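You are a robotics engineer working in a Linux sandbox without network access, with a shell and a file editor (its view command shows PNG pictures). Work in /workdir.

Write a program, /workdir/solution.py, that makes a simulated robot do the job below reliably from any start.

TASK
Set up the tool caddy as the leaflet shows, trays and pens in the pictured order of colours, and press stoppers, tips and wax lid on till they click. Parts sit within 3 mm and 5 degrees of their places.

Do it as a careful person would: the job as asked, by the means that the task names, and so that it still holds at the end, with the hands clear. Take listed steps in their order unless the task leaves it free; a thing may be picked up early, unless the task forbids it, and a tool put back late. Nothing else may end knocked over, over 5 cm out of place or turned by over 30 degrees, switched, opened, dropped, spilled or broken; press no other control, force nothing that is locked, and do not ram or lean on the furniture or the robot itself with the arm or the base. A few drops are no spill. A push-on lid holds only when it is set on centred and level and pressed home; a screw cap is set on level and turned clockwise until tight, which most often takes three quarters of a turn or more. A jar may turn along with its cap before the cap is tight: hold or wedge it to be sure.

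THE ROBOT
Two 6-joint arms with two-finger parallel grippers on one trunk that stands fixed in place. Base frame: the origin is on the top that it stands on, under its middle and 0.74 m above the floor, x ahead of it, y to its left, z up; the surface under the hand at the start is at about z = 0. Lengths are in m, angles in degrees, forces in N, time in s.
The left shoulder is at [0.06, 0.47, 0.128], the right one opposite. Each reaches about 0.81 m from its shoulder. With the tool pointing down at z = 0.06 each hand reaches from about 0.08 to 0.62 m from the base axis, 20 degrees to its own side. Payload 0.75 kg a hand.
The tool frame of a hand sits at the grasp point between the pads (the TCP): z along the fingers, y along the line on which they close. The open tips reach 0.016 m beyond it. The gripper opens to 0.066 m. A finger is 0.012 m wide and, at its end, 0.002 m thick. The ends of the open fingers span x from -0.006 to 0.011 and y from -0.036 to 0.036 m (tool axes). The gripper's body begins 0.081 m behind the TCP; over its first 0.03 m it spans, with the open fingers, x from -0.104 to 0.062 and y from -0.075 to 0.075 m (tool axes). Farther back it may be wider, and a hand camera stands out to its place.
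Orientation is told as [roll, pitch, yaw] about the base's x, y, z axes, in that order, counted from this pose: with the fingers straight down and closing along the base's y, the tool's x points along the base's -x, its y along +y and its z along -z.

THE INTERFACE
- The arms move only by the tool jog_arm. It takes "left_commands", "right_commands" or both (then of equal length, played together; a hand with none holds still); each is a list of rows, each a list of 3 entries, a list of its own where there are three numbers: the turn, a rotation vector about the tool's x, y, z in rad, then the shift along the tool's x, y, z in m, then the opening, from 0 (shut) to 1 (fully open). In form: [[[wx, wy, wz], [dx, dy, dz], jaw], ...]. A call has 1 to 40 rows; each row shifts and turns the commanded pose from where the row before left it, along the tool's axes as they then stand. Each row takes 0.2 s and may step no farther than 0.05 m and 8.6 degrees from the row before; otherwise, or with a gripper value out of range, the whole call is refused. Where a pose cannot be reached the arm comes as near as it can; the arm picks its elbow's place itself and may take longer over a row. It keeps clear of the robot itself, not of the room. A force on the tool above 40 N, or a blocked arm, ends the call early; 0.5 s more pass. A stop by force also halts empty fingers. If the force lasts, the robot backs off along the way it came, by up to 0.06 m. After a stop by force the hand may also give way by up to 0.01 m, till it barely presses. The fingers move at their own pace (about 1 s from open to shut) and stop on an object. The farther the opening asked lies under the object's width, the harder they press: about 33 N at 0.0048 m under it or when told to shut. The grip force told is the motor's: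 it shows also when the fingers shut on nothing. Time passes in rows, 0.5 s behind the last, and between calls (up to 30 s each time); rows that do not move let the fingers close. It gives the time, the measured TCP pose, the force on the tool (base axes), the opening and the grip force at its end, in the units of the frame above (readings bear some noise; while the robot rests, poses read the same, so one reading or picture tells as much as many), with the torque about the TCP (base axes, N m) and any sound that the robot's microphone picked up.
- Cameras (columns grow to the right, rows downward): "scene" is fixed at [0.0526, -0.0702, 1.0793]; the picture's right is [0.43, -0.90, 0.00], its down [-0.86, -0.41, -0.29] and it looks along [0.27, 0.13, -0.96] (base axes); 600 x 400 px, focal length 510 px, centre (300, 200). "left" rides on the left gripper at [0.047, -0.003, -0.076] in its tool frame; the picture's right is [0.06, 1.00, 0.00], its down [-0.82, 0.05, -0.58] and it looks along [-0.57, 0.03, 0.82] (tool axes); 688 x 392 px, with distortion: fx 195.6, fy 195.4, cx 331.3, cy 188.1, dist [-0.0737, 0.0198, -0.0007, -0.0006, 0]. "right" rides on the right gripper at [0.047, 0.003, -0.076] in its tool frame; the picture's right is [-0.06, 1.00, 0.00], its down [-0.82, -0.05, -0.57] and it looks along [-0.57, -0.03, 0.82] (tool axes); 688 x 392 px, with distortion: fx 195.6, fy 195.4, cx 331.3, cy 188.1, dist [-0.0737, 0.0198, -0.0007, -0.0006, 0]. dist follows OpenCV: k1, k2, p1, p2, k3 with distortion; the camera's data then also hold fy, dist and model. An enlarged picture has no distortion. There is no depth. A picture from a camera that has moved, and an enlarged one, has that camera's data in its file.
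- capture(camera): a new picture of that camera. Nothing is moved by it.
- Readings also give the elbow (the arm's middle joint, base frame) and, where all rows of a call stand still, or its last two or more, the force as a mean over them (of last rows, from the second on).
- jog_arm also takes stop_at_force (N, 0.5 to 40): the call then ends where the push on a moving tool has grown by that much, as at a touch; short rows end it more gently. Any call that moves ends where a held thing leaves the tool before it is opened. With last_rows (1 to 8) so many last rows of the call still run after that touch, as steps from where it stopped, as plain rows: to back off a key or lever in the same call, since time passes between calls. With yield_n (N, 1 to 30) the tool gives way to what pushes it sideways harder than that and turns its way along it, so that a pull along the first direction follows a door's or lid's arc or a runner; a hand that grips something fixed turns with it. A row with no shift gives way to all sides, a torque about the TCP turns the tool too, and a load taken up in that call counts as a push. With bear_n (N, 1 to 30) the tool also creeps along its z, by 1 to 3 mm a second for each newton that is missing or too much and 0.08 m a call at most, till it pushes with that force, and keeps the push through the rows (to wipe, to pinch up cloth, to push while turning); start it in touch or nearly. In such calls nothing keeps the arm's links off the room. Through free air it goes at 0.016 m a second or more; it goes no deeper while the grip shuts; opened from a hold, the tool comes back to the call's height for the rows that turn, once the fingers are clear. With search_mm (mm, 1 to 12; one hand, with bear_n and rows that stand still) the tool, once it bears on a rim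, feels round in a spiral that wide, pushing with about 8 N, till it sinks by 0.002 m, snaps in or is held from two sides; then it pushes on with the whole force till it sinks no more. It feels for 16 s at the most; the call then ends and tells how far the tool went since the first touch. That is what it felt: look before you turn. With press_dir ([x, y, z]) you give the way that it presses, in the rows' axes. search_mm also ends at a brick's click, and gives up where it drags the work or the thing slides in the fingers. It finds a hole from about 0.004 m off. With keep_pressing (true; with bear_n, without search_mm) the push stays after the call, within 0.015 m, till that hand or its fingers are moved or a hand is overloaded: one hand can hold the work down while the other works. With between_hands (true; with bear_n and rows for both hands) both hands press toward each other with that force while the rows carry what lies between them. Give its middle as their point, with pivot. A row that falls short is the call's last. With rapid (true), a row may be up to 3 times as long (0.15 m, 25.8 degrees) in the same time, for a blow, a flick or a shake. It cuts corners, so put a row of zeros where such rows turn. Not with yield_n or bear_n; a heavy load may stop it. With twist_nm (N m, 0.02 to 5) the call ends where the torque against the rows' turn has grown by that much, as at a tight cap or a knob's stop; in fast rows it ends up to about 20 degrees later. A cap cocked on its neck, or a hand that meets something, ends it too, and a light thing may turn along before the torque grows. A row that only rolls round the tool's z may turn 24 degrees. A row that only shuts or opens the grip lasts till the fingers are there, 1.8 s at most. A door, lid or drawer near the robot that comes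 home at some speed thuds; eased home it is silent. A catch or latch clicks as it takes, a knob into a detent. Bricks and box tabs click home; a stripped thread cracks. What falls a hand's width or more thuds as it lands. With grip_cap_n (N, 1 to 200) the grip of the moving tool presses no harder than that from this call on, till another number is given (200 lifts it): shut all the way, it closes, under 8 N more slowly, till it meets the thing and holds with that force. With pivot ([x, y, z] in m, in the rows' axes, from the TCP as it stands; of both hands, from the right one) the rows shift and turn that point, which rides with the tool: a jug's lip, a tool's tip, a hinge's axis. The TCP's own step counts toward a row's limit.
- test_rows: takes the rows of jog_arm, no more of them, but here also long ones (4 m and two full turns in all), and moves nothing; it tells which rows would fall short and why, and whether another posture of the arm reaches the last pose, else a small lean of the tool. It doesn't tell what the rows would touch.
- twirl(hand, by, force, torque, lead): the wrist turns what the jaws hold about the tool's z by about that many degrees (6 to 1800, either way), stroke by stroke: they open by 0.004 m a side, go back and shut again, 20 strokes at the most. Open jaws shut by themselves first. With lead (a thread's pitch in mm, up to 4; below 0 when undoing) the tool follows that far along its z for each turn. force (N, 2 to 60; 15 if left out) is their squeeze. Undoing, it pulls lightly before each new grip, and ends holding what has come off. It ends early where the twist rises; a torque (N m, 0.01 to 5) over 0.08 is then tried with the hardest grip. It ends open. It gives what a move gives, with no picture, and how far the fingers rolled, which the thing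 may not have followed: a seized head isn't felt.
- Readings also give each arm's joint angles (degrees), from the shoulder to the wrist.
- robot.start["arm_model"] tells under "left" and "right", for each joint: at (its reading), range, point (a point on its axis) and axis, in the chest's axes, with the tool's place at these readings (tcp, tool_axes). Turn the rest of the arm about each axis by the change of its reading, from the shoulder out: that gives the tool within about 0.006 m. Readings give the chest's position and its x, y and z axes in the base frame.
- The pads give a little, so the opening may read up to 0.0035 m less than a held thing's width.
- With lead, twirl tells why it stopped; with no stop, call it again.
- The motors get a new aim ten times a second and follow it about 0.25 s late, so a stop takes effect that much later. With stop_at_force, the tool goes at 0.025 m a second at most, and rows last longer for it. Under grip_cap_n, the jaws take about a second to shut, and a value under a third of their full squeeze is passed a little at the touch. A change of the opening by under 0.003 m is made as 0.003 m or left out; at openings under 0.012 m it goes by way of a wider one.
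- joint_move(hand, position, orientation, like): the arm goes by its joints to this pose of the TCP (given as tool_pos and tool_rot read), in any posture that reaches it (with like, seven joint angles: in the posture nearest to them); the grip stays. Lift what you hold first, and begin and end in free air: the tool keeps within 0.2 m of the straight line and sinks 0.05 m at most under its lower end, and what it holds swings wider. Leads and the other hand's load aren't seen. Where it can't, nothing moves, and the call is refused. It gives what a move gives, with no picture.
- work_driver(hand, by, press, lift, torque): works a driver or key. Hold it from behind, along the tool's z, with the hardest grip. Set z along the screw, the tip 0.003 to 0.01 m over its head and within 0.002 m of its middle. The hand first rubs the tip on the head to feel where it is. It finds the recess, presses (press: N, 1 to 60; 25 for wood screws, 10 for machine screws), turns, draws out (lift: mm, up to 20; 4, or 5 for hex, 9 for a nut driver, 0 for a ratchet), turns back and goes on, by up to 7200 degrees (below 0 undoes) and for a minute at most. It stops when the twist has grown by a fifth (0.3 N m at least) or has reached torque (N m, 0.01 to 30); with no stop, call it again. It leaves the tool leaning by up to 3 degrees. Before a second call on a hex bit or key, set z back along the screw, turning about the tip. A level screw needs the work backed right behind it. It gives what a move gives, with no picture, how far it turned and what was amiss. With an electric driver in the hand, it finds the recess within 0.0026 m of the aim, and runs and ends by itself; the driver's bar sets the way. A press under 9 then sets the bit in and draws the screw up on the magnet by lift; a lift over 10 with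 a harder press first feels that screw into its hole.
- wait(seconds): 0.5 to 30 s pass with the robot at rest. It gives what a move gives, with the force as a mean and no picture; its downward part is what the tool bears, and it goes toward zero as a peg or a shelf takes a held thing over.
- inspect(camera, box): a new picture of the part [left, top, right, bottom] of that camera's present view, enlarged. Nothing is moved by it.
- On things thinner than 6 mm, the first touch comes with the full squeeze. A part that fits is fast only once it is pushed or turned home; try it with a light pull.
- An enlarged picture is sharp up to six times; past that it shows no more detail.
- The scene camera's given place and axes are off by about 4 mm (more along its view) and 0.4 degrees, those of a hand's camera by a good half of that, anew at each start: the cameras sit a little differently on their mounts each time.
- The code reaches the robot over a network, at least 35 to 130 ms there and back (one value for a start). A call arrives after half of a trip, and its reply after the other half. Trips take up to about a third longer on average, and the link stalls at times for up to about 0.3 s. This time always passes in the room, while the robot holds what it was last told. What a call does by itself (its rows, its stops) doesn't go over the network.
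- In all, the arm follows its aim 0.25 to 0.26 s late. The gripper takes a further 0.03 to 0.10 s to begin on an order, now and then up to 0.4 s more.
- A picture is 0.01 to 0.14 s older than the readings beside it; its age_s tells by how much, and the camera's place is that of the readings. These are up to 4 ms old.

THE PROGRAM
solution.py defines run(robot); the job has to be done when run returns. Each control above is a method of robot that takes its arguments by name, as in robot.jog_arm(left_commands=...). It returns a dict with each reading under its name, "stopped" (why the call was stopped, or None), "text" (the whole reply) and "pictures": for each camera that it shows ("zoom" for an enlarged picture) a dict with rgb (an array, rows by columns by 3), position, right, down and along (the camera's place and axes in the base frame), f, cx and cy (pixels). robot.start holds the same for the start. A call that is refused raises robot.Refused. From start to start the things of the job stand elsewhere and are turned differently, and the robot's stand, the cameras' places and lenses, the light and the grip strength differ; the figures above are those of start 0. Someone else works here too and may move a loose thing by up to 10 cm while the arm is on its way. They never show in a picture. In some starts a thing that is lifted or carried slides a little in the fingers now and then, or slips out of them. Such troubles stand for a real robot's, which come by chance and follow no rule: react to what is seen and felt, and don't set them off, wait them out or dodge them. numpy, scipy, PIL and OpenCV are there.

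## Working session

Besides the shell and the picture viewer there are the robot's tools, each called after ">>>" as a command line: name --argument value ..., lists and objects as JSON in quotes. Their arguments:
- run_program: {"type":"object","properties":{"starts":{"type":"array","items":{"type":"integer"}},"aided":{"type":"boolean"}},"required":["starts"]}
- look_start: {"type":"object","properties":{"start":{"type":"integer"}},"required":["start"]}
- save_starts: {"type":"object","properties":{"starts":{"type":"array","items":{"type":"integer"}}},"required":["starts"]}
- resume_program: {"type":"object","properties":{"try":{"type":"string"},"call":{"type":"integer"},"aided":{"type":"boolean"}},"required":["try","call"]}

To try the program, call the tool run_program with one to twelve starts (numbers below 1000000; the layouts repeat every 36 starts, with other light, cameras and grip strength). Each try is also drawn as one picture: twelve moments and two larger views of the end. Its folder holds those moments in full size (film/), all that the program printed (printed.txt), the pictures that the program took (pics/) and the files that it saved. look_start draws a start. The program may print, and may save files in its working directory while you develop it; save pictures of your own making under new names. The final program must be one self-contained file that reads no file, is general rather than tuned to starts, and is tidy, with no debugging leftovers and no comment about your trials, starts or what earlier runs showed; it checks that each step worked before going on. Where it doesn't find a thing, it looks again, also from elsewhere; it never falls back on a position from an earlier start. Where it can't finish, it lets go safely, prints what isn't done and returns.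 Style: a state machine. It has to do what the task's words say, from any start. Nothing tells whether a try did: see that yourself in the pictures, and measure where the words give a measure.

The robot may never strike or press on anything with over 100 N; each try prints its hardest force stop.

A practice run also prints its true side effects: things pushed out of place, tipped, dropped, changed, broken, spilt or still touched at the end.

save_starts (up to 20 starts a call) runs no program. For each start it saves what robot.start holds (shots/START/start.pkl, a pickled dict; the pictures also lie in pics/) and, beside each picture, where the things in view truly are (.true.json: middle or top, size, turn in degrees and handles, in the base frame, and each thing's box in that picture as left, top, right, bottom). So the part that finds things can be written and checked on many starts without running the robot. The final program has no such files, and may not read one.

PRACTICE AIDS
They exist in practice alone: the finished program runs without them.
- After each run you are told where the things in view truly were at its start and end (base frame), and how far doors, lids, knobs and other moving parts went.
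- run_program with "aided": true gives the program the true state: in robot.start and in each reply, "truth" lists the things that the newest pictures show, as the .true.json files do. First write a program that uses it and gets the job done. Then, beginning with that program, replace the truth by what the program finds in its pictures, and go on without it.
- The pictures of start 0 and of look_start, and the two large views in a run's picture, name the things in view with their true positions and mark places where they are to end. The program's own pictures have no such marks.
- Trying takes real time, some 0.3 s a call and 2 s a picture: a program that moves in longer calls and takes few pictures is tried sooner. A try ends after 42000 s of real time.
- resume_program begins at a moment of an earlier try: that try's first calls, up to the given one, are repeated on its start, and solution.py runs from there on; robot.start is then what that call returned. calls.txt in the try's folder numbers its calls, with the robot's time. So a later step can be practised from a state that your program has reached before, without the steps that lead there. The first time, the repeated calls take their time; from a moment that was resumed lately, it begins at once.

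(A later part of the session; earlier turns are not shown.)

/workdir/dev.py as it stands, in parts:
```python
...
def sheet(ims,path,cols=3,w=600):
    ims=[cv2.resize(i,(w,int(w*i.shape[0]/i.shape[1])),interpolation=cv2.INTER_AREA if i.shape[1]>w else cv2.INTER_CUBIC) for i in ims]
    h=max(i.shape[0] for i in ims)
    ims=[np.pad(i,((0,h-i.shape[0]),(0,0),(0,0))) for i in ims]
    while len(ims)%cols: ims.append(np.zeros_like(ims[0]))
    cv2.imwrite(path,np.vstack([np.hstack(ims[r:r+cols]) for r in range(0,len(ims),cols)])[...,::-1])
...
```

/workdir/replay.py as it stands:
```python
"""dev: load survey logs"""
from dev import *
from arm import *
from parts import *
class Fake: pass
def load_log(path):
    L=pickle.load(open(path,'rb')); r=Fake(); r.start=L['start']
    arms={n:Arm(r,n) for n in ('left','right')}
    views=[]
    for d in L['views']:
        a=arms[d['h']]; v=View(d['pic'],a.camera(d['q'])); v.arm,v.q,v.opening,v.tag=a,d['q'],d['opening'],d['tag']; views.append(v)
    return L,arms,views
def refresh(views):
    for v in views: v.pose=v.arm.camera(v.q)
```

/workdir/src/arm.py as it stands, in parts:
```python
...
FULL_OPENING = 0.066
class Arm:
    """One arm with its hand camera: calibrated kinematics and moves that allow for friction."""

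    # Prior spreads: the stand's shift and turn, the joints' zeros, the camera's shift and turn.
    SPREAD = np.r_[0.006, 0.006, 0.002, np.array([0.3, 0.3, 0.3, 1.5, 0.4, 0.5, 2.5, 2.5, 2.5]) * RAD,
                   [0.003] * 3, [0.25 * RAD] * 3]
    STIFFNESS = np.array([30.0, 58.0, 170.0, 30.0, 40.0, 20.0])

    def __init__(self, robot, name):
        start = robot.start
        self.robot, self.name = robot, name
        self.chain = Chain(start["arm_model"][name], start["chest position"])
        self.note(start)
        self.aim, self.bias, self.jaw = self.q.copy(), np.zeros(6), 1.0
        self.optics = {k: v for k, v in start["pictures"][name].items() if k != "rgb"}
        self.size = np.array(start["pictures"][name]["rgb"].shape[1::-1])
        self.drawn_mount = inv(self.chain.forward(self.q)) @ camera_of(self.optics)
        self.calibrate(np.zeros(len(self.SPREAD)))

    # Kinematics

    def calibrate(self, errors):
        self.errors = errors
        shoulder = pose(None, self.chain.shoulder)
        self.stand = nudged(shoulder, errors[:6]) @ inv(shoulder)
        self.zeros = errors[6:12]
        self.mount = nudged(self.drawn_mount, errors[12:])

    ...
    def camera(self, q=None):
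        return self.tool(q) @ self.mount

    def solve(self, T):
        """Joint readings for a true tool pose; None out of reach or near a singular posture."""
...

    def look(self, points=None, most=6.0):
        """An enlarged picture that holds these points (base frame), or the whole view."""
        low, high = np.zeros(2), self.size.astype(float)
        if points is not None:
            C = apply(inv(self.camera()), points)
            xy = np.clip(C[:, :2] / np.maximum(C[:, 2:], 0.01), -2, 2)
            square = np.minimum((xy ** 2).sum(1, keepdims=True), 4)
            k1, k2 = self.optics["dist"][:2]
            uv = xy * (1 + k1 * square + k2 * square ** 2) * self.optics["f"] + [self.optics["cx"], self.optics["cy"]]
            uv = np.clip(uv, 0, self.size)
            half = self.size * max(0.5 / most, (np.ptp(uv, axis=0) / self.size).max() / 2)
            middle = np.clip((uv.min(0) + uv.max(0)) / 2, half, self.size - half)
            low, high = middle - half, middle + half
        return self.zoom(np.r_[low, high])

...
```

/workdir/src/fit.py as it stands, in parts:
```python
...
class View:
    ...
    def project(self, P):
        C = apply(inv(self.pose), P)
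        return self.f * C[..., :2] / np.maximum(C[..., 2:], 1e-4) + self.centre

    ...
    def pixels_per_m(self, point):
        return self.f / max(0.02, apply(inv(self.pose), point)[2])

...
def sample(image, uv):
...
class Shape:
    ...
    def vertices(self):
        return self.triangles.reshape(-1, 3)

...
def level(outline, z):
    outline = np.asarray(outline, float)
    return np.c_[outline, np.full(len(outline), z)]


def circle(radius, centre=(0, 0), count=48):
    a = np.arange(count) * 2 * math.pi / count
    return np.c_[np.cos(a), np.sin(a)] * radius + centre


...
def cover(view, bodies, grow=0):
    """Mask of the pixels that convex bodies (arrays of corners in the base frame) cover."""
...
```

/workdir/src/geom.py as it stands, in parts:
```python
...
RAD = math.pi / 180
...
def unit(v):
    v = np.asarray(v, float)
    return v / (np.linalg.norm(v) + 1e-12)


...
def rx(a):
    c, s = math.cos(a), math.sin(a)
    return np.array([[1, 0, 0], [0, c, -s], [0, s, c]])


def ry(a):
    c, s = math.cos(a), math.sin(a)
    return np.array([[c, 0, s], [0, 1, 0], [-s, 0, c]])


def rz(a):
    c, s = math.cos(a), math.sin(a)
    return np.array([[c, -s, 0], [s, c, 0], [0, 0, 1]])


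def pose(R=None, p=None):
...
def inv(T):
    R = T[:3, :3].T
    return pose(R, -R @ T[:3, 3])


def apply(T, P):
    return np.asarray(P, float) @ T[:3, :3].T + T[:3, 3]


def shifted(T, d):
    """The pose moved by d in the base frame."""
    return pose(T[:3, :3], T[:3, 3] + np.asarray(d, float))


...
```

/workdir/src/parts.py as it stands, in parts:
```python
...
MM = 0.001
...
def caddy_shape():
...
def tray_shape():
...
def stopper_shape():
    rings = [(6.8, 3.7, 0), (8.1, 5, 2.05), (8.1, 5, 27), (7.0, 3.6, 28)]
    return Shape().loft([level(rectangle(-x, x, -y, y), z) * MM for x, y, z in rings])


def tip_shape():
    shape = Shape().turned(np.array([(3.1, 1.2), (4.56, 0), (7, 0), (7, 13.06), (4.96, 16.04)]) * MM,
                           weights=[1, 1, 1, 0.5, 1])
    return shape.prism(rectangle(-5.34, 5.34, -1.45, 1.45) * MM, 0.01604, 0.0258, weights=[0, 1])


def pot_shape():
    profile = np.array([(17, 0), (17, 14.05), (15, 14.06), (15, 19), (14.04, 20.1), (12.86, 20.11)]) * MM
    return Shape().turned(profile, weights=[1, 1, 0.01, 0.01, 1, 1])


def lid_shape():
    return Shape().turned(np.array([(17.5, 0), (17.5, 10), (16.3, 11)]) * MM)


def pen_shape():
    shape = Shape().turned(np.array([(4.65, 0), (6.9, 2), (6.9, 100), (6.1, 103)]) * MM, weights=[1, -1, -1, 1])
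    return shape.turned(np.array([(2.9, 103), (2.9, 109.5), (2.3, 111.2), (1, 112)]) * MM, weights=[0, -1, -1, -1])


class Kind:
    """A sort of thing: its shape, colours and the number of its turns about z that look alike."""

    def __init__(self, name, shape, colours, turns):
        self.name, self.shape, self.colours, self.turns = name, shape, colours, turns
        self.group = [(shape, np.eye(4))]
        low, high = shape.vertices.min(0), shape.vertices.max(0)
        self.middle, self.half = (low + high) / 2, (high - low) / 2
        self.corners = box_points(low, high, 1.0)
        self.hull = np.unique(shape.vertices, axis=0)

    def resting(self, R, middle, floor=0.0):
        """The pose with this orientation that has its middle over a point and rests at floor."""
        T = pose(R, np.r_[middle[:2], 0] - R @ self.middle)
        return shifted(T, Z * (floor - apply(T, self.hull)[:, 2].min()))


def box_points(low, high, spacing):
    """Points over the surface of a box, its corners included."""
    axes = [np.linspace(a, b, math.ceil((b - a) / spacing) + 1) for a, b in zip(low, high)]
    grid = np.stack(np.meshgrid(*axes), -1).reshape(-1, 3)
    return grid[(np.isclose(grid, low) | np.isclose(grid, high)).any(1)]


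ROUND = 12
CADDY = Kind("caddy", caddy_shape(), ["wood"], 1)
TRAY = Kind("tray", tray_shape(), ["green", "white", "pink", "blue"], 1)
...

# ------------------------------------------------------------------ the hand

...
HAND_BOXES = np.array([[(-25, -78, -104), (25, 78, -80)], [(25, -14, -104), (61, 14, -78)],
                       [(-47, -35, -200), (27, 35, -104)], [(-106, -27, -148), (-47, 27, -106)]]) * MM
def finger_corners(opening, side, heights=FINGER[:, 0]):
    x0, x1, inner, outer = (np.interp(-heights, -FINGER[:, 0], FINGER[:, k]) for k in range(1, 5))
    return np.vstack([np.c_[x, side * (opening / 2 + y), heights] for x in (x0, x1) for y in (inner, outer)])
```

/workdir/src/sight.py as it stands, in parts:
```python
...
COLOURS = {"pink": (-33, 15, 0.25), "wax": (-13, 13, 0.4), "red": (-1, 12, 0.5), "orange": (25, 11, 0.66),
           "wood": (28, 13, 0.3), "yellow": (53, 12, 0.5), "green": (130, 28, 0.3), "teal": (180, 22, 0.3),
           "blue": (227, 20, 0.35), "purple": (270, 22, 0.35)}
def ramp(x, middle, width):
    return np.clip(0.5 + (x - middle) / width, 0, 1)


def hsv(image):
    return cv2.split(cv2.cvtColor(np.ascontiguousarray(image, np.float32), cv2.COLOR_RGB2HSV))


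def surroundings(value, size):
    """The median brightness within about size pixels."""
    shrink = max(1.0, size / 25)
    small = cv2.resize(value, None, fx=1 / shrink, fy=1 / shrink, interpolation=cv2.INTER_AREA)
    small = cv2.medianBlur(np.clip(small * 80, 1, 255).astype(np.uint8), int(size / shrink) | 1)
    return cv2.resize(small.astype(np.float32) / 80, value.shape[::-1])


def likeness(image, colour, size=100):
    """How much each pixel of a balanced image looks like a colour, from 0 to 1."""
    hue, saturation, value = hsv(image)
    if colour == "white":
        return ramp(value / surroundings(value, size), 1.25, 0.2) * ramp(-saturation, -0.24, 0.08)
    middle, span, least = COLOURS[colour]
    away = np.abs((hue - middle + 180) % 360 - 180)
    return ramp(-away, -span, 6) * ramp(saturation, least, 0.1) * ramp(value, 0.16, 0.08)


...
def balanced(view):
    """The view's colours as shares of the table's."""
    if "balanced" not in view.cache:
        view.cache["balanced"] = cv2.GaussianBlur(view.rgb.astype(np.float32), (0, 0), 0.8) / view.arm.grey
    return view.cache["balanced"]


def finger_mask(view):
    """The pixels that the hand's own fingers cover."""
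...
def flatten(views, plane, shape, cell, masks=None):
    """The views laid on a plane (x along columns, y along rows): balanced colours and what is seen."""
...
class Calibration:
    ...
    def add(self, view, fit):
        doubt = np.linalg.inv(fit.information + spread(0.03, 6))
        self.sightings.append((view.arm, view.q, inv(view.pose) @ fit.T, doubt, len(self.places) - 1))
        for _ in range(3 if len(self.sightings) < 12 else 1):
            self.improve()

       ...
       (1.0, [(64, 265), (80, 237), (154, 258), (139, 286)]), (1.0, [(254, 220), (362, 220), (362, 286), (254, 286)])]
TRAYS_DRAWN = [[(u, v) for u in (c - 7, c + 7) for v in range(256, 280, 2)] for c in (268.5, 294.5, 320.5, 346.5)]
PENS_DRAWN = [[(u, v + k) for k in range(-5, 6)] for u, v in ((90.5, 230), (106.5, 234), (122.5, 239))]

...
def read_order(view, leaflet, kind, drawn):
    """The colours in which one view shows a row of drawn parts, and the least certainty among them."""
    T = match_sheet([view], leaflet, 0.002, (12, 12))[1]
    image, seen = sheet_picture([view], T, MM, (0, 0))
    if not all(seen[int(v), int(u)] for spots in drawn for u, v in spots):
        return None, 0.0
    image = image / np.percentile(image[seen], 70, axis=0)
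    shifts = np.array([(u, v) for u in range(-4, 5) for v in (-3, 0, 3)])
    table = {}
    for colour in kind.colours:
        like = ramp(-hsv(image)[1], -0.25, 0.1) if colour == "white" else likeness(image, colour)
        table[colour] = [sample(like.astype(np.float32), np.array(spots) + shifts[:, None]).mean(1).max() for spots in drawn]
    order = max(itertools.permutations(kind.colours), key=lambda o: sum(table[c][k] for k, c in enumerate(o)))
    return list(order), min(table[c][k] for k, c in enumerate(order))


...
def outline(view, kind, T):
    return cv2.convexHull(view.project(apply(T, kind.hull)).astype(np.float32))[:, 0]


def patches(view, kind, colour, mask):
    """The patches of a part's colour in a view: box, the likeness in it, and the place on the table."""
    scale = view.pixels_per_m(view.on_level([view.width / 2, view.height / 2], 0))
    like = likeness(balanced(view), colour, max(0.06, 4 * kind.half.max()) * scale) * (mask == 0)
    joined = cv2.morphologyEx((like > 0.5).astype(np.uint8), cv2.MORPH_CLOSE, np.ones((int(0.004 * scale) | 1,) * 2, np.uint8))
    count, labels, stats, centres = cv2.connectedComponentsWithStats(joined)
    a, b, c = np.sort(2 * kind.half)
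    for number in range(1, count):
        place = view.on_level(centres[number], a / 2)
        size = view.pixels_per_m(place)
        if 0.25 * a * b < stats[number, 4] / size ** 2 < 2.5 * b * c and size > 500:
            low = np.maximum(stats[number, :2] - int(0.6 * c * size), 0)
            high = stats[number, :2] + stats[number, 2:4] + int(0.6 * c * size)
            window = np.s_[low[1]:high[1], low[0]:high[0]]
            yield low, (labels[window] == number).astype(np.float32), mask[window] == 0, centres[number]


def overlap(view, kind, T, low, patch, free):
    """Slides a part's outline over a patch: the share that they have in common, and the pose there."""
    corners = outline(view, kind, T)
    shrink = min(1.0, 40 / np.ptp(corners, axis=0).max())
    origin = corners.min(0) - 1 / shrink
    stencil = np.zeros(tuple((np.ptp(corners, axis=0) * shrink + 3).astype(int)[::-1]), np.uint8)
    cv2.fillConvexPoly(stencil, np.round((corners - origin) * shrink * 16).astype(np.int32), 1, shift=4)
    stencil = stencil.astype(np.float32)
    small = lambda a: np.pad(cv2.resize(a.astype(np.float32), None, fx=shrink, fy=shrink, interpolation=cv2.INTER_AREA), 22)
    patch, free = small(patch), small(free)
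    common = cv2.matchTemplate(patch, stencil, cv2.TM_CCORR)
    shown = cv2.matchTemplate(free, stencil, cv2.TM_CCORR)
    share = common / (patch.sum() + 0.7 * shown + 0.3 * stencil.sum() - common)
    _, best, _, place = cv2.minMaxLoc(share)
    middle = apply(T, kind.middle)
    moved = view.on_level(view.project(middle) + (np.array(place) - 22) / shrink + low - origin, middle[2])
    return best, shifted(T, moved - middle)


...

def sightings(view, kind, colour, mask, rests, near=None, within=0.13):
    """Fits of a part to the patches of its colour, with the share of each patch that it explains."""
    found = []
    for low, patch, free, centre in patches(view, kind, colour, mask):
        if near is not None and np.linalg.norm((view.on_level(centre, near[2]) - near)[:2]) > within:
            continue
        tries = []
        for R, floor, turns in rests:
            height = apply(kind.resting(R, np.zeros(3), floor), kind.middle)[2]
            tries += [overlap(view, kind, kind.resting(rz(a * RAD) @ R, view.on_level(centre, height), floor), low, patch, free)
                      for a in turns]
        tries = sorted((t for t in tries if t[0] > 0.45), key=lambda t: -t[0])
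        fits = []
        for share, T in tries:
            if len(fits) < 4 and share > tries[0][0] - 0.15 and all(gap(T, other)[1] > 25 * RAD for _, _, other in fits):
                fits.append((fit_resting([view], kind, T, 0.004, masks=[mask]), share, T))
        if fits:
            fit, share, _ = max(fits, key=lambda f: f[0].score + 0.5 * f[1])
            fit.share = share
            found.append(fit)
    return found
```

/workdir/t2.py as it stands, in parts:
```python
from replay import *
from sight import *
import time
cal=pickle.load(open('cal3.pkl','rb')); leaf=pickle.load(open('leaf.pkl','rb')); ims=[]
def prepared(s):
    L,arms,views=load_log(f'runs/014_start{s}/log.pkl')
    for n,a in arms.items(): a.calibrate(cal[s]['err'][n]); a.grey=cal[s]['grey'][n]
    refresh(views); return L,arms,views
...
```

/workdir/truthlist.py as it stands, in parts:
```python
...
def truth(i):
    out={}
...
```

```bash
cd /workdir && python - <<'E'
s=open('src/arm.py').read()
s=s.replace("STIFFNESS = np.array([30.0, 58.0, 170.0, 30.0, 40.0, 20.0])","STIFFNESS = np.array([200.0, 280.0, 330.0, 70.0, 95.0, 30.0])")
s=s.replace("        self.calibrate(np.zeros(len(self.SPREAD)))\n","        self.calibrate(np.zeros(len(self.SPREAD)))\n        self.grey = self.thing = self.hold = None\n")
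s=s.replace('''    def look(self, points''','''    def pushing(self, point, force):
        """The change of aim that makes the tool push with this force at a point (both in base axes)."""
        axes, points, _ = self.chain.frames(self.q + self.zeros)
        return np.cross(axes, point - points) @ force / self.STIFFNESS

    # Pictures

    def aimed(self, eye, target, up):
        """The tool pose that puts the camera at eye, with the target in the part of its view above the fingers."""
        along = unit(np.subtract(target, eye))
        right = unit(np.cross(along, up))
        return pose(np.c_[right, np.cross(along, right), along] @ rx(-27 * RAD), eye) @ inv(self.mount)

    def look(self, points''')
open('src/arm.py','w').write(s)

s=open('src/parts.py').read()
i=s.index("class Kind:"); j=s.index("def box_points")
s=s[:i]+'''class Kind:
    """A sort of thing.

    turns: how many of its turns about z look alike; sink: how far it goes into its seat;
    grips: (closing axis, point, width), where no axis means any across z; lowest: the least height
    of the fingers over its foot; face: the points whose outline has its colour.
    """

    def __init__(self, name, shape, colours, turns, sink=0.0, grips=(), lowest=0.002, clicks=False, face=None):
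        self.name, self.shape, self.colours, self.turns = name, shape, colours, turns
        self.sink, self.grips, self.lowest, self.clicks = sink, grips, lowest, clicks
        self.group = [(shape, np.eye(4))]
        low, high = shape.vertices.min(0), shape.vertices.max(0)
        self.middle, self.half = (low + high) / 2, (high - low) / 2
        self.corners = box_points(low, high, 1.0)
        self.hull = np.unique(shape.vertices, axis=0)
        self.face = self.hull if face is None else face
        self.skin = np.vstack([self.hull[::1 + len(self.hull) // 60], box_points(low * 0.7, high * [0.7, 0.7, 1], 0.012)])

    def resting(self, R, middle, floor=0.0):
        """The pose with this orientation that has its middle over a point and rests at floor."""
        T = pose(R, np.r_[middle[:2], 0] - R @ self.middle)
        return shifted(T, Z * (floor - apply(T, self.hull)[:, 2].min()))


'''+s[j:]
i=s.index("ROUND = 12"); j=s.index("# ------------------------------------------------------------------ the hand")
s=s[:i]+'''ROUND = 24
CADDY = Kind("caddy", caddy_shape(), ["wood"], 1)
TRAY = Kind("tray", tray_shape(), ["green", "white", "pink", "blue"], 1, 0.006,
            [(X, (0, -0.012, 0.008), 0.0452)], lowest=0.0085)
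STOPPER = Kind("stopper", stopper_shape(), ["yellow"] * 4, 2, 0.015,
               [(X, (0, 0, 0.023), 0.0162), (Y, (0, 0, 0.023), 0.01), (Z, (0, 0, 0.014), 0.028)], clicks=True)
POT = Kind("wax pot", pot_shape(), ["wax"], ROUND, 0.006, [(None, (0, 0, 0.008), 0.034)], lowest=0.008,
           face=level(circle(0.0129, count=16), 0.0201))
LID = Kind("lid", lid_shape(), ["red"], ROUND, 0.0056, [(None, (0, 0, 0.004), 0.035)], lowest=0.003, clicks=True)
PEN = Kind("pen", pen_shape(), ["purple", "orange", "teal"], ROUND, 0.026, [(None, (0, 0, 0.09), 0.0138)])
TIP = Kind("tip", tip_shape(), ["white"] * 3, 2, 0.009, [(None, (0, 0, 0.0075), 0.014)], clicks=True)
KINDS = [TRAY, STOPPER, POT, LID, PEN, TIP]


class Thing:
    """One part: where it is (None if not known), and its seat on the caddy or on its host."""

    def __init__(self, kind, colour):
        self.kind, self.colour = kind, colour
        self.T = self.host = self.seat = None
        self.seated = self.clicked = False
        self.setbacks = 0

    @property
    def name(self):
        return f"{self.colour} {self.kind.name}" if self.host is None else f"{self.kind.name} of the {self.host.name}"

    @property
    def middle(self):
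        return apply(self.T, self.kind.middle)

    def corners(self, grow=0.0):
        return apply(self.T, self.kind.corners + grow * np.sign(self.kind.corners - self.kind.middle))


'''+s[j:]
s=s.replace('return f"{self.colour} {self.kind.name}" if self.host is None else f"{self.kind.name} of the {self.host.name}"',
 '''if self.host:
            return f"{self.kind.name} of the {self.host.name}"
        return f"{self.colour} {self.kind.name}" if len(self.kind.colours) > 1 else self.kind.name''')
open('src/parts.py','w').write(s)

s=open('src/sight.py').read()
s=s.replace("PENS_DRAWN = [[(u, v + k) for k in range(-5, 6)] for u, v in ((90.5, 230), (106.5, 234), (122.5, 239))]",
"PENS_DRAWN = [[(u + j, v + k) for j in range(-4, 5) for k in range(-4, 5)]\n              for u, v in ((90, 225), (106, 230), (122, 235))]")
s=s.replace("for u in (c - 7, c + 7) for v in range(256, 280, 2)] for c in (268.5, 294.5, 320.5, 346.5)]","for u in range(c - 5, c + 6) for v in range(254, 276, 2)] for c in (268, 294, 320, 346)]")
i=s.index("    shifts = np.array([(u, v) for u in range(-4, 5)"); j=s.index("    order = max(itertools")
s=s[:i]+'''    hue, saturation, _ = (a[0] for a in hsv([[sample(image, np.array(spots)).mean(0) for spots in drawn]]))
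    table = {colour: ramp(-saturation, -0.18, 0.1) if colour == "white" else
             ramp(-hue_gap(hue, colour), -35, 30) * ramp(saturation, 0.03, 0.04) for colour in kind.colours}
'''+s[j:]
s=s.replace('''    middle, span, least = COLOURS[colour]
    away = np.abs((hue - middle + 180) % 360 - 180)
    return ramp(-away, -span, 6)''','''    _, span, least = COLOURS[colour]
    return ramp(-hue_gap(hue, colour), -span, 6)''')
s=s.replace('''def surroundings(''','''def hue_gap(hue, colour):
    return np.abs((hue - COLOURS[colour][0] + 180) % 360 - 180)


def surroundings(''')
s=s.replace("view.project(apply(T, kind.hull))","view.project(apply(T, kind.face))")
s=s.replace("    a, b, c = np.sort(2 * kind.half)\n","    a, b, c = np.sort(2 * kind.half)\n").replace("if 0.25 * a * b < stats","if 0.2 * a * b < stats")
s=s.replace("    middle = apply(T, kind.middle)\n    moved","    middle = apply(T, kind.face.mean(0))\n    moved")
s=s.replace('''def sightings(view, kind, colour, mask, rests, near=None, within=0.13):''','''def on_bare_table(view, kind, T):
    """The share of the ring round a part that has no colour of its own."""
    corners = cv2.convexHull(view.project(apply(T, kind.hull)).astype(np.float32))[:, 0]
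    out = corners - corners.mean(0)
    ring = corners + out / np.linalg.norm(out, axis=1, keepdims=True) * 0.006 * view.pixels_per_m(T[:3, 3])
    return float((hsv(sample(balanced(view), ring[None]))[1] < 0.25).mean())


def sightings(view, kind, colour, mask, rests, near=None, within=0.13):''')
s=s.replace("            fit.share = share\n","            fit.merit = fit.score + share + 0.3 * (kind is PEN or on_bare_table(view, kind, fit.T))\n")
s=s.replace('"""Fits of a part to the patches of its colour, with the share of each patch that it explains."""','"""Fits of a part to the patches of its colour; each has a merit of up to 2.3."""')
open('src/sight.py','w').write(s)
E
cat > src/world.py <<'E'
from sight import *

# ------------------------------------------------------ the room and routes

TRAVEL_MARGIN = 0.018
CLUTTER_HEIGHT = 0.12
MAP_LOW, MAP_HIGH, MAP_CELL = np.array([-0.1, -0.85]), np.array([0.85, 0.95]), 0.004


class Setback(Exception):
    """A step did not work; the job looks again and goes on from there."""


def block(T, low, high):
    """An obstacle: the pose of a box's middle and half its size."""
    return T @ pose(None, np.add(low, high) / 2), np.subtract(high, low) / 2


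def block_corners(box):
    return apply(box[0], box_points(-box[1], box[1], 10.0))


def beam(a, b, radius):
    along = unit(b - a)
    side = unit(np.cross(along, [0.01, 0.02, 1]))
    return block(pose(np.c_[along, side, np.cross(along, side)], a), [-radius] * 3,
                 [np.linalg.norm(b - a) + radius, radius, radius])


def distances(P, boxes):
    """The distance from each point to the nearest box; inside one, it is below zero."""
    frames, halves = np.array([b[0] for b in boxes]), np.array([b[1] for b in boxes])
    beyond = np.abs((P - frames[:, None, :3, 3]) @ frames[:, :3, :3]) - halves[:, None]
    return (np.linalg.norm(np.maximum(beyond, 0), axis=2) + np.minimum(beyond.max(2), 0)).min(0)


HAND_BODY = np.vstack([box_points(low, high, 0.02) for low, high in HAND_BOXES])


def hand_points(opening):
    """Points over the hand in its own frame, and the room that each one needs."""
    heights = np.array([15.3, 9, 2, -8, -20, -32, -45, -62]) * MM
    fingers = np.stack([finger_corners(opening, side, heights).reshape(2, -1, 3) for side in (-1, 1)], 1)
    fingers = np.vstack([(fingers[0] + s * (fingers[1] - fingers[0])).reshape(-1, 3) for s in (0, 1 / 3, 2 / 3, 1)])
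    return np.vstack([fingers, HAND_BODY]), np.r_[0.0008 + 0.07 * (0.0153 - fingers[:, 2]), np.full(len(HAND_BODY), 0.008)]


class World:
    """What is known of the table, and routes for the arms that keep clear of it."""

    def __init__(self, arms):
        self.arms, self.things = arms, []
        self.caddy = self.leaflet = self.clutter = self.pen_rest = None
        self.random = np.random.default_rng(0)
        self.hands = {}

    def fixtures(self):
        boxes = [block(np.eye(4), [-0.04, -0.045, 0], [0.065, 0.045, 0.08]),
                 block(np.eye(4), [-0.04, -0.035, 0], [0.055, 0.035, 1.2])]
        for arm in self.arms:
            foot = arm.chain.shoulder * [1, 1, 0]
            boxes += [block(pose(rz(turn * RAD), foot), [-0.1, -0.042, 0], [0.1, 0.042, 0.015]) for turn in (0, 45, 90, 135)]
            boxes.append(block(pose(None, foot), [-0.06, -0.06, 0], [0.06, 0.06, 0.17]))
        if self.leaflet is not None:
            boxes.append(block(self.leaflet, [-0.216, -0.006, -0.17], [0.216, 0.303, 0.006]))
        return boxes

    def arm_blocks(self, arm):
        _, points, _ = arm.chain.frames(arm.q)
        tool = arm.tool()
        return ([beam(points[1], points[2], 0.05), beam(points[2], points[3], 0.045),
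                 block(tool, [-0.03, -0.06, -0.08], [0.03, 0.06, 0.016])] + [block(tool, *b) for b in HAND_BOXES])

    def caddy_blocks(self):
        if self.caddy is None:
            return []
        return [block(self.caddy, [-0.132, -0.083, 0], [0.132, 0.083, 0.018]),
                block(self.caddy, [-0.132, 0.03, 0], [0.054, 0.083, 0.034])]

    def obstacles(self, arm, skip=()):
        """The boxes that an arm has to keep clear of."""
        boxes = self.fixtures() + self.caddy_blocks() + ([self.pen_rest] if self.pen_rest else [])
        boxes += [b for other in self.arms if other is not arm for b in self.arm_blocks(other)]
        return boxes + [(t.T @ pose(None, t.kind.middle), t.kind.half) for t in self.things
                        if t.T is not None and t not in skip and t is not arm.thing]

    def free(self, P, boxes):
        """The distance from each point to the table, the boxes and whatever else stands about."""
        low, high = P.min(0) - 0.06, P.max(0) + 0.06
        spans = [(T[:3, 3], np.abs(T[:3, :3]) @ half) for T, half in boxes]
        near = [b for b, (middle, span) in zip(boxes, spans) if (middle + span > low).all() and (middle - span < high).all()]
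        room = np.minimum(P[:, 2], distances(P, near) if near else 0.06)
        if self.clutter is None:
            return room
        beside = sample(self.clutter, (P[:, :2] - MAP_LOW) / MAP_CELL)
        return np.minimum(room, np.hypot(beside, np.maximum(P[:, 2] - CLUTTER_HEIGHT, 0)))

    def room(self, arm, q, boxes, opening, load=None):
        """How much more room than it needs the arm has at q; load is the points of what it holds."""
        key = round(opening, 3)
        if key not in self.hands:
            self.hands[key] = hand_points(key)
        P, need = self.hands[key]
        _, joints, T = arm.chain.frames(q + arm.zeros)
        forearm = apply(arm.stand, joints[3] + np.linspace(0, 0.8, 8)[:, None] * (joints[2] - joints[3]))
        if load is not None:
            P, need = np.vstack([P, load]), np.r_[need, np.full(len(load), 0.002)]
        P, need = np.vstack([apply(arm.stand @ T, P), forearm]), np.r_[need, np.full(len(forearm), 0.05)]
        return float((self.free(P, boxes) - need).min())

    def route(self, arm, goal, opening):
        """Joint readings that take the arm to the goal with room to spare, or None."""
        boxes = self.obstacles(arm)
        load = apply(arm.hold, arm.thing.kind.skin) if arm.thing else None
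        room = lambda q: self.room(arm, q, boxes, opening, load)

        def way_out(q):
            T, best = arm.tool(q), (room(q), [q])
            for way in (Z, unit(Z - T[:3, 2]), -T[:3, 2], unit(Z + unit((arm.chain.shoulder - T[:3, 3]) * [1, 1, 0]))):
                path, least = [q], min(room(q), 0) - 0.002
                while best[0] < TRAVEL_MARGIN and len(path) < 16:
                    step = arm.solve(shifted(T, way * 0.012 * len(path)))
                    if step is None or np.abs(step - path[-1]).max() > 0.4 or room(step) < least:
                        break
                    path = path + [step]
                    best = max(best, (room(step) - 0.0002 * len(path), path), key=lambda b: b[0])
            return best

        (first, up), (last, down) = way_out(arm.q), way_out(goal)
        margin = min(TRAVEL_MARGIN, first, last) - 0.003

        def clear(a, b):
            count = int(np.abs(b - a) @ [0.6, 0.6, 0.45, 0.2, 0.25, 0.12] / 0.025) + 2
            return all(room(a + (b - a) * k / count) >= margin for k in self.random.permutation(np.arange(1, count)))

        a, b = up[-1], down[-1]
        for vias in self.detours(arm, a, b):
            stops = [a] + vias + [b]
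            if all(room(q) >= margin for q in vias) and all(clear(p, q) for p, q in zip(stops, stops[1:])):
                corners = [q for via in vias for q in (via, via)]
                return up[1:] + [a] * (len(up) > 1) + corners + [b] * (len(down) > 1) + down[::-1]
        return None

    def detours(self, arm, a, b):
        """Lists of stops between two postures, the shortest first."""
        yield []
        raised = lambda q, by: arm.solve(shifted(arm.tool(q), by))
        options = []
        for height in (0.03, 0.06, 0.1, 0.15, 0.22):
            for back in (0, 0.07, 0.14):
                by = np.array([-back, 0, height])
                options += [[raised(a + (b - a) * s, by)] for s in (0.5, 0.25, 0.75)]
                options += [[raised(a, by)], [raised(b, by)], [raised(a, by), raised(b, by)]]
        for _ in range(150):
            stops = a + (b - a) * np.sort(self.random.random((2, 1)), 0) + self.random.normal([0, -0.3, 0, 0, 0, 0], 0.35, (2, 6))
            options.append([arm.solve(arm.tool(q)) for q in stops])
        length = lambda vias: np.linalg.norm(np.diff([a] + vias + [b], axis=0) * [3, 3, 3, 1, 1, 1], axis=1).sum()
        yield from sorted((vias for vias in options if all(q is not None for q in vias)), key=length)

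    def in_sight(self, eye, points, boxes):
        """Whether no box stands between the eye and the points."""
        lines = points + np.linspace(0.012, 0.4, 50)[:, None, None] * (eye - points) / np.linalg.norm(eye - points, axis=1, keepdims=True)
        lines = lines[np.linalg.norm(lines - points, axis=2) < np.linalg.norm(eye - points, axis=1)]
        return distances(lines, boxes).min() > 0.001

    def vantages(self, arm, target, distance, tilts, skip=(), lowest=0.0):
        """Postures from which the camera sees a target, with the direction from the target to the camera."""
        boxes, found = self.obstacles(arm), []
        screens = self.obstacles(arm, skip)
        for tilt in tilts:
            for bearing in range(0, 360, 30) if tilt else [0]:
                way = rz(bearing * RAD) @ ry(tilt * RAD) @ Z
                eye = target + distance * way
                if self.in_sight(eye, target[None], screens):
                    poses = [arm.aimed(eye, target, rz(roll * RAD) @ X) for roll in range(10, 360, 30)]
                    found += [(arm.solve(T), way) for T in poses if T[2, 3] > lowest]
        found = [(q, way) for q, way in found if q is not None]
        return found, lambda q: self.room(arm, q, boxes, FULL_OPENING) > TRAVEL_MARGIN

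    def screen(self, view, skip=(), caddy=True):
        """The pixels of a view that the robot, the leaflet, the caddy and the known parts cover."""
        boxes = self.fixtures() + (self.caddy_blocks() if caddy else [])
        boxes += [b for arm in self.arms if arm is not view.arm for b in view.others]
        _, joints, _ = view.arm.chain.frames(view.q)
        bodies = [block_corners(b) for b in boxes + [beam(joints[1], joints[2], 0.045)]]
        bodies += [apply(t.T, t.kind.hull) for t in self.things if t.T is not None and t not in skip]
        return cover(view, bodies, 2) | finger_mask(view)

    def map_clutter(self, views):
        """Notes where coloured things stand that aren't the job's."""
        shape = tuple(((MAP_HIGH - MAP_LOW) / MAP_CELL).astype(int)[::-1])
        masks = [cv2.dilate(self.screen(v), np.ones((15, 15), np.uint8)) for v in views]
        image, seen = flatten(views, pose(None, np.r_[MAP_LOW, 0]), shape, MAP_CELL, masks)
        _, saturation, value = hsv(image)
        there = (seen & (saturation > 0.3) & (value > 0.2)).astype(np.uint8)
        pens = [t.corners() for t in self.things if t.kind is PEN and t.T is not None and not t.seated]
        if pens:
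            self.find_pen_rest(there, np.vstack(pens))
        there = cv2.morphologyEx(there, cv2.MORPH_OPEN, np.ones((3, 3), np.uint8))
        self.clutter = cv2.distanceTransform(1 - there, cv2.DIST_L2, 5) * MAP_CELL

    def find_pen_rest(self, there, corners):
        """Takes the low stand under the pens out of the map."""
        cells = cv2.convexHull(((corners[:, :2] - MAP_LOW) / MAP_CELL).astype(np.int32))
        there &= 1 - cv2.dilate(cv2.fillConvexPoly(np.zeros_like(there), cells, 1), np.ones((19, 19), np.uint8))
E
python - <<'E'
import sys; sys.path.insert(0,'/workdir')
from dev import *
L=pickle.load(open('/workdir/log6.pkl','rb')); print(type(L),len(L)); 
x=L[0] if isinstance(L,list) else list(L.items())[0]; print(type(x), x.keys() if isinstance(x,dict) else [type(a) for a in x])
E
grep -n "log6" *.py | head; ls runs/006_start13/pics | wc -l
```

```text
<class 'list'> 35
<class 'dict'> dict_keys(['tag', 'h', 'cmd', 'r', 'full', 'zoom'])
146
```

```bash
cd /workdir && cat > t5.py <<'E'
from t2 import *
ims=[]
for s in (3,4,7):
    L,arms,views=prepared(s)
    from truthlist import truth
    P=[t for t in truth(s) if t['name']=='resin pen']; off=cal[s]['caddy']@inv(L['C'])
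    c=apply(off,np.mean([p['centre'] for p in P],0)); T=pose(rz(P[0]['yaw']*RAD),[c[0],c[1],0.012])@pose(rx(math.pi),[-0.1,0.1,0])
    im,seen=flatten([v for v in views if v.tag=='survey'],T,(400,400),0.0005); ims.append(np.clip(im*120,0,255).astype(np.uint8))
L=pickle.load(open('/workdir/log6.pkl','rb'))
ims+=[x['zoom']['rgb'] if isinstance(x['zoom'],dict) else x['zoom'][0]['rgb'] for x in L if 'pen' in x['tag']][:3]
sheet(ims,'v/a.png',3,400)
E
python t5.py
```

```text
(no output)
```

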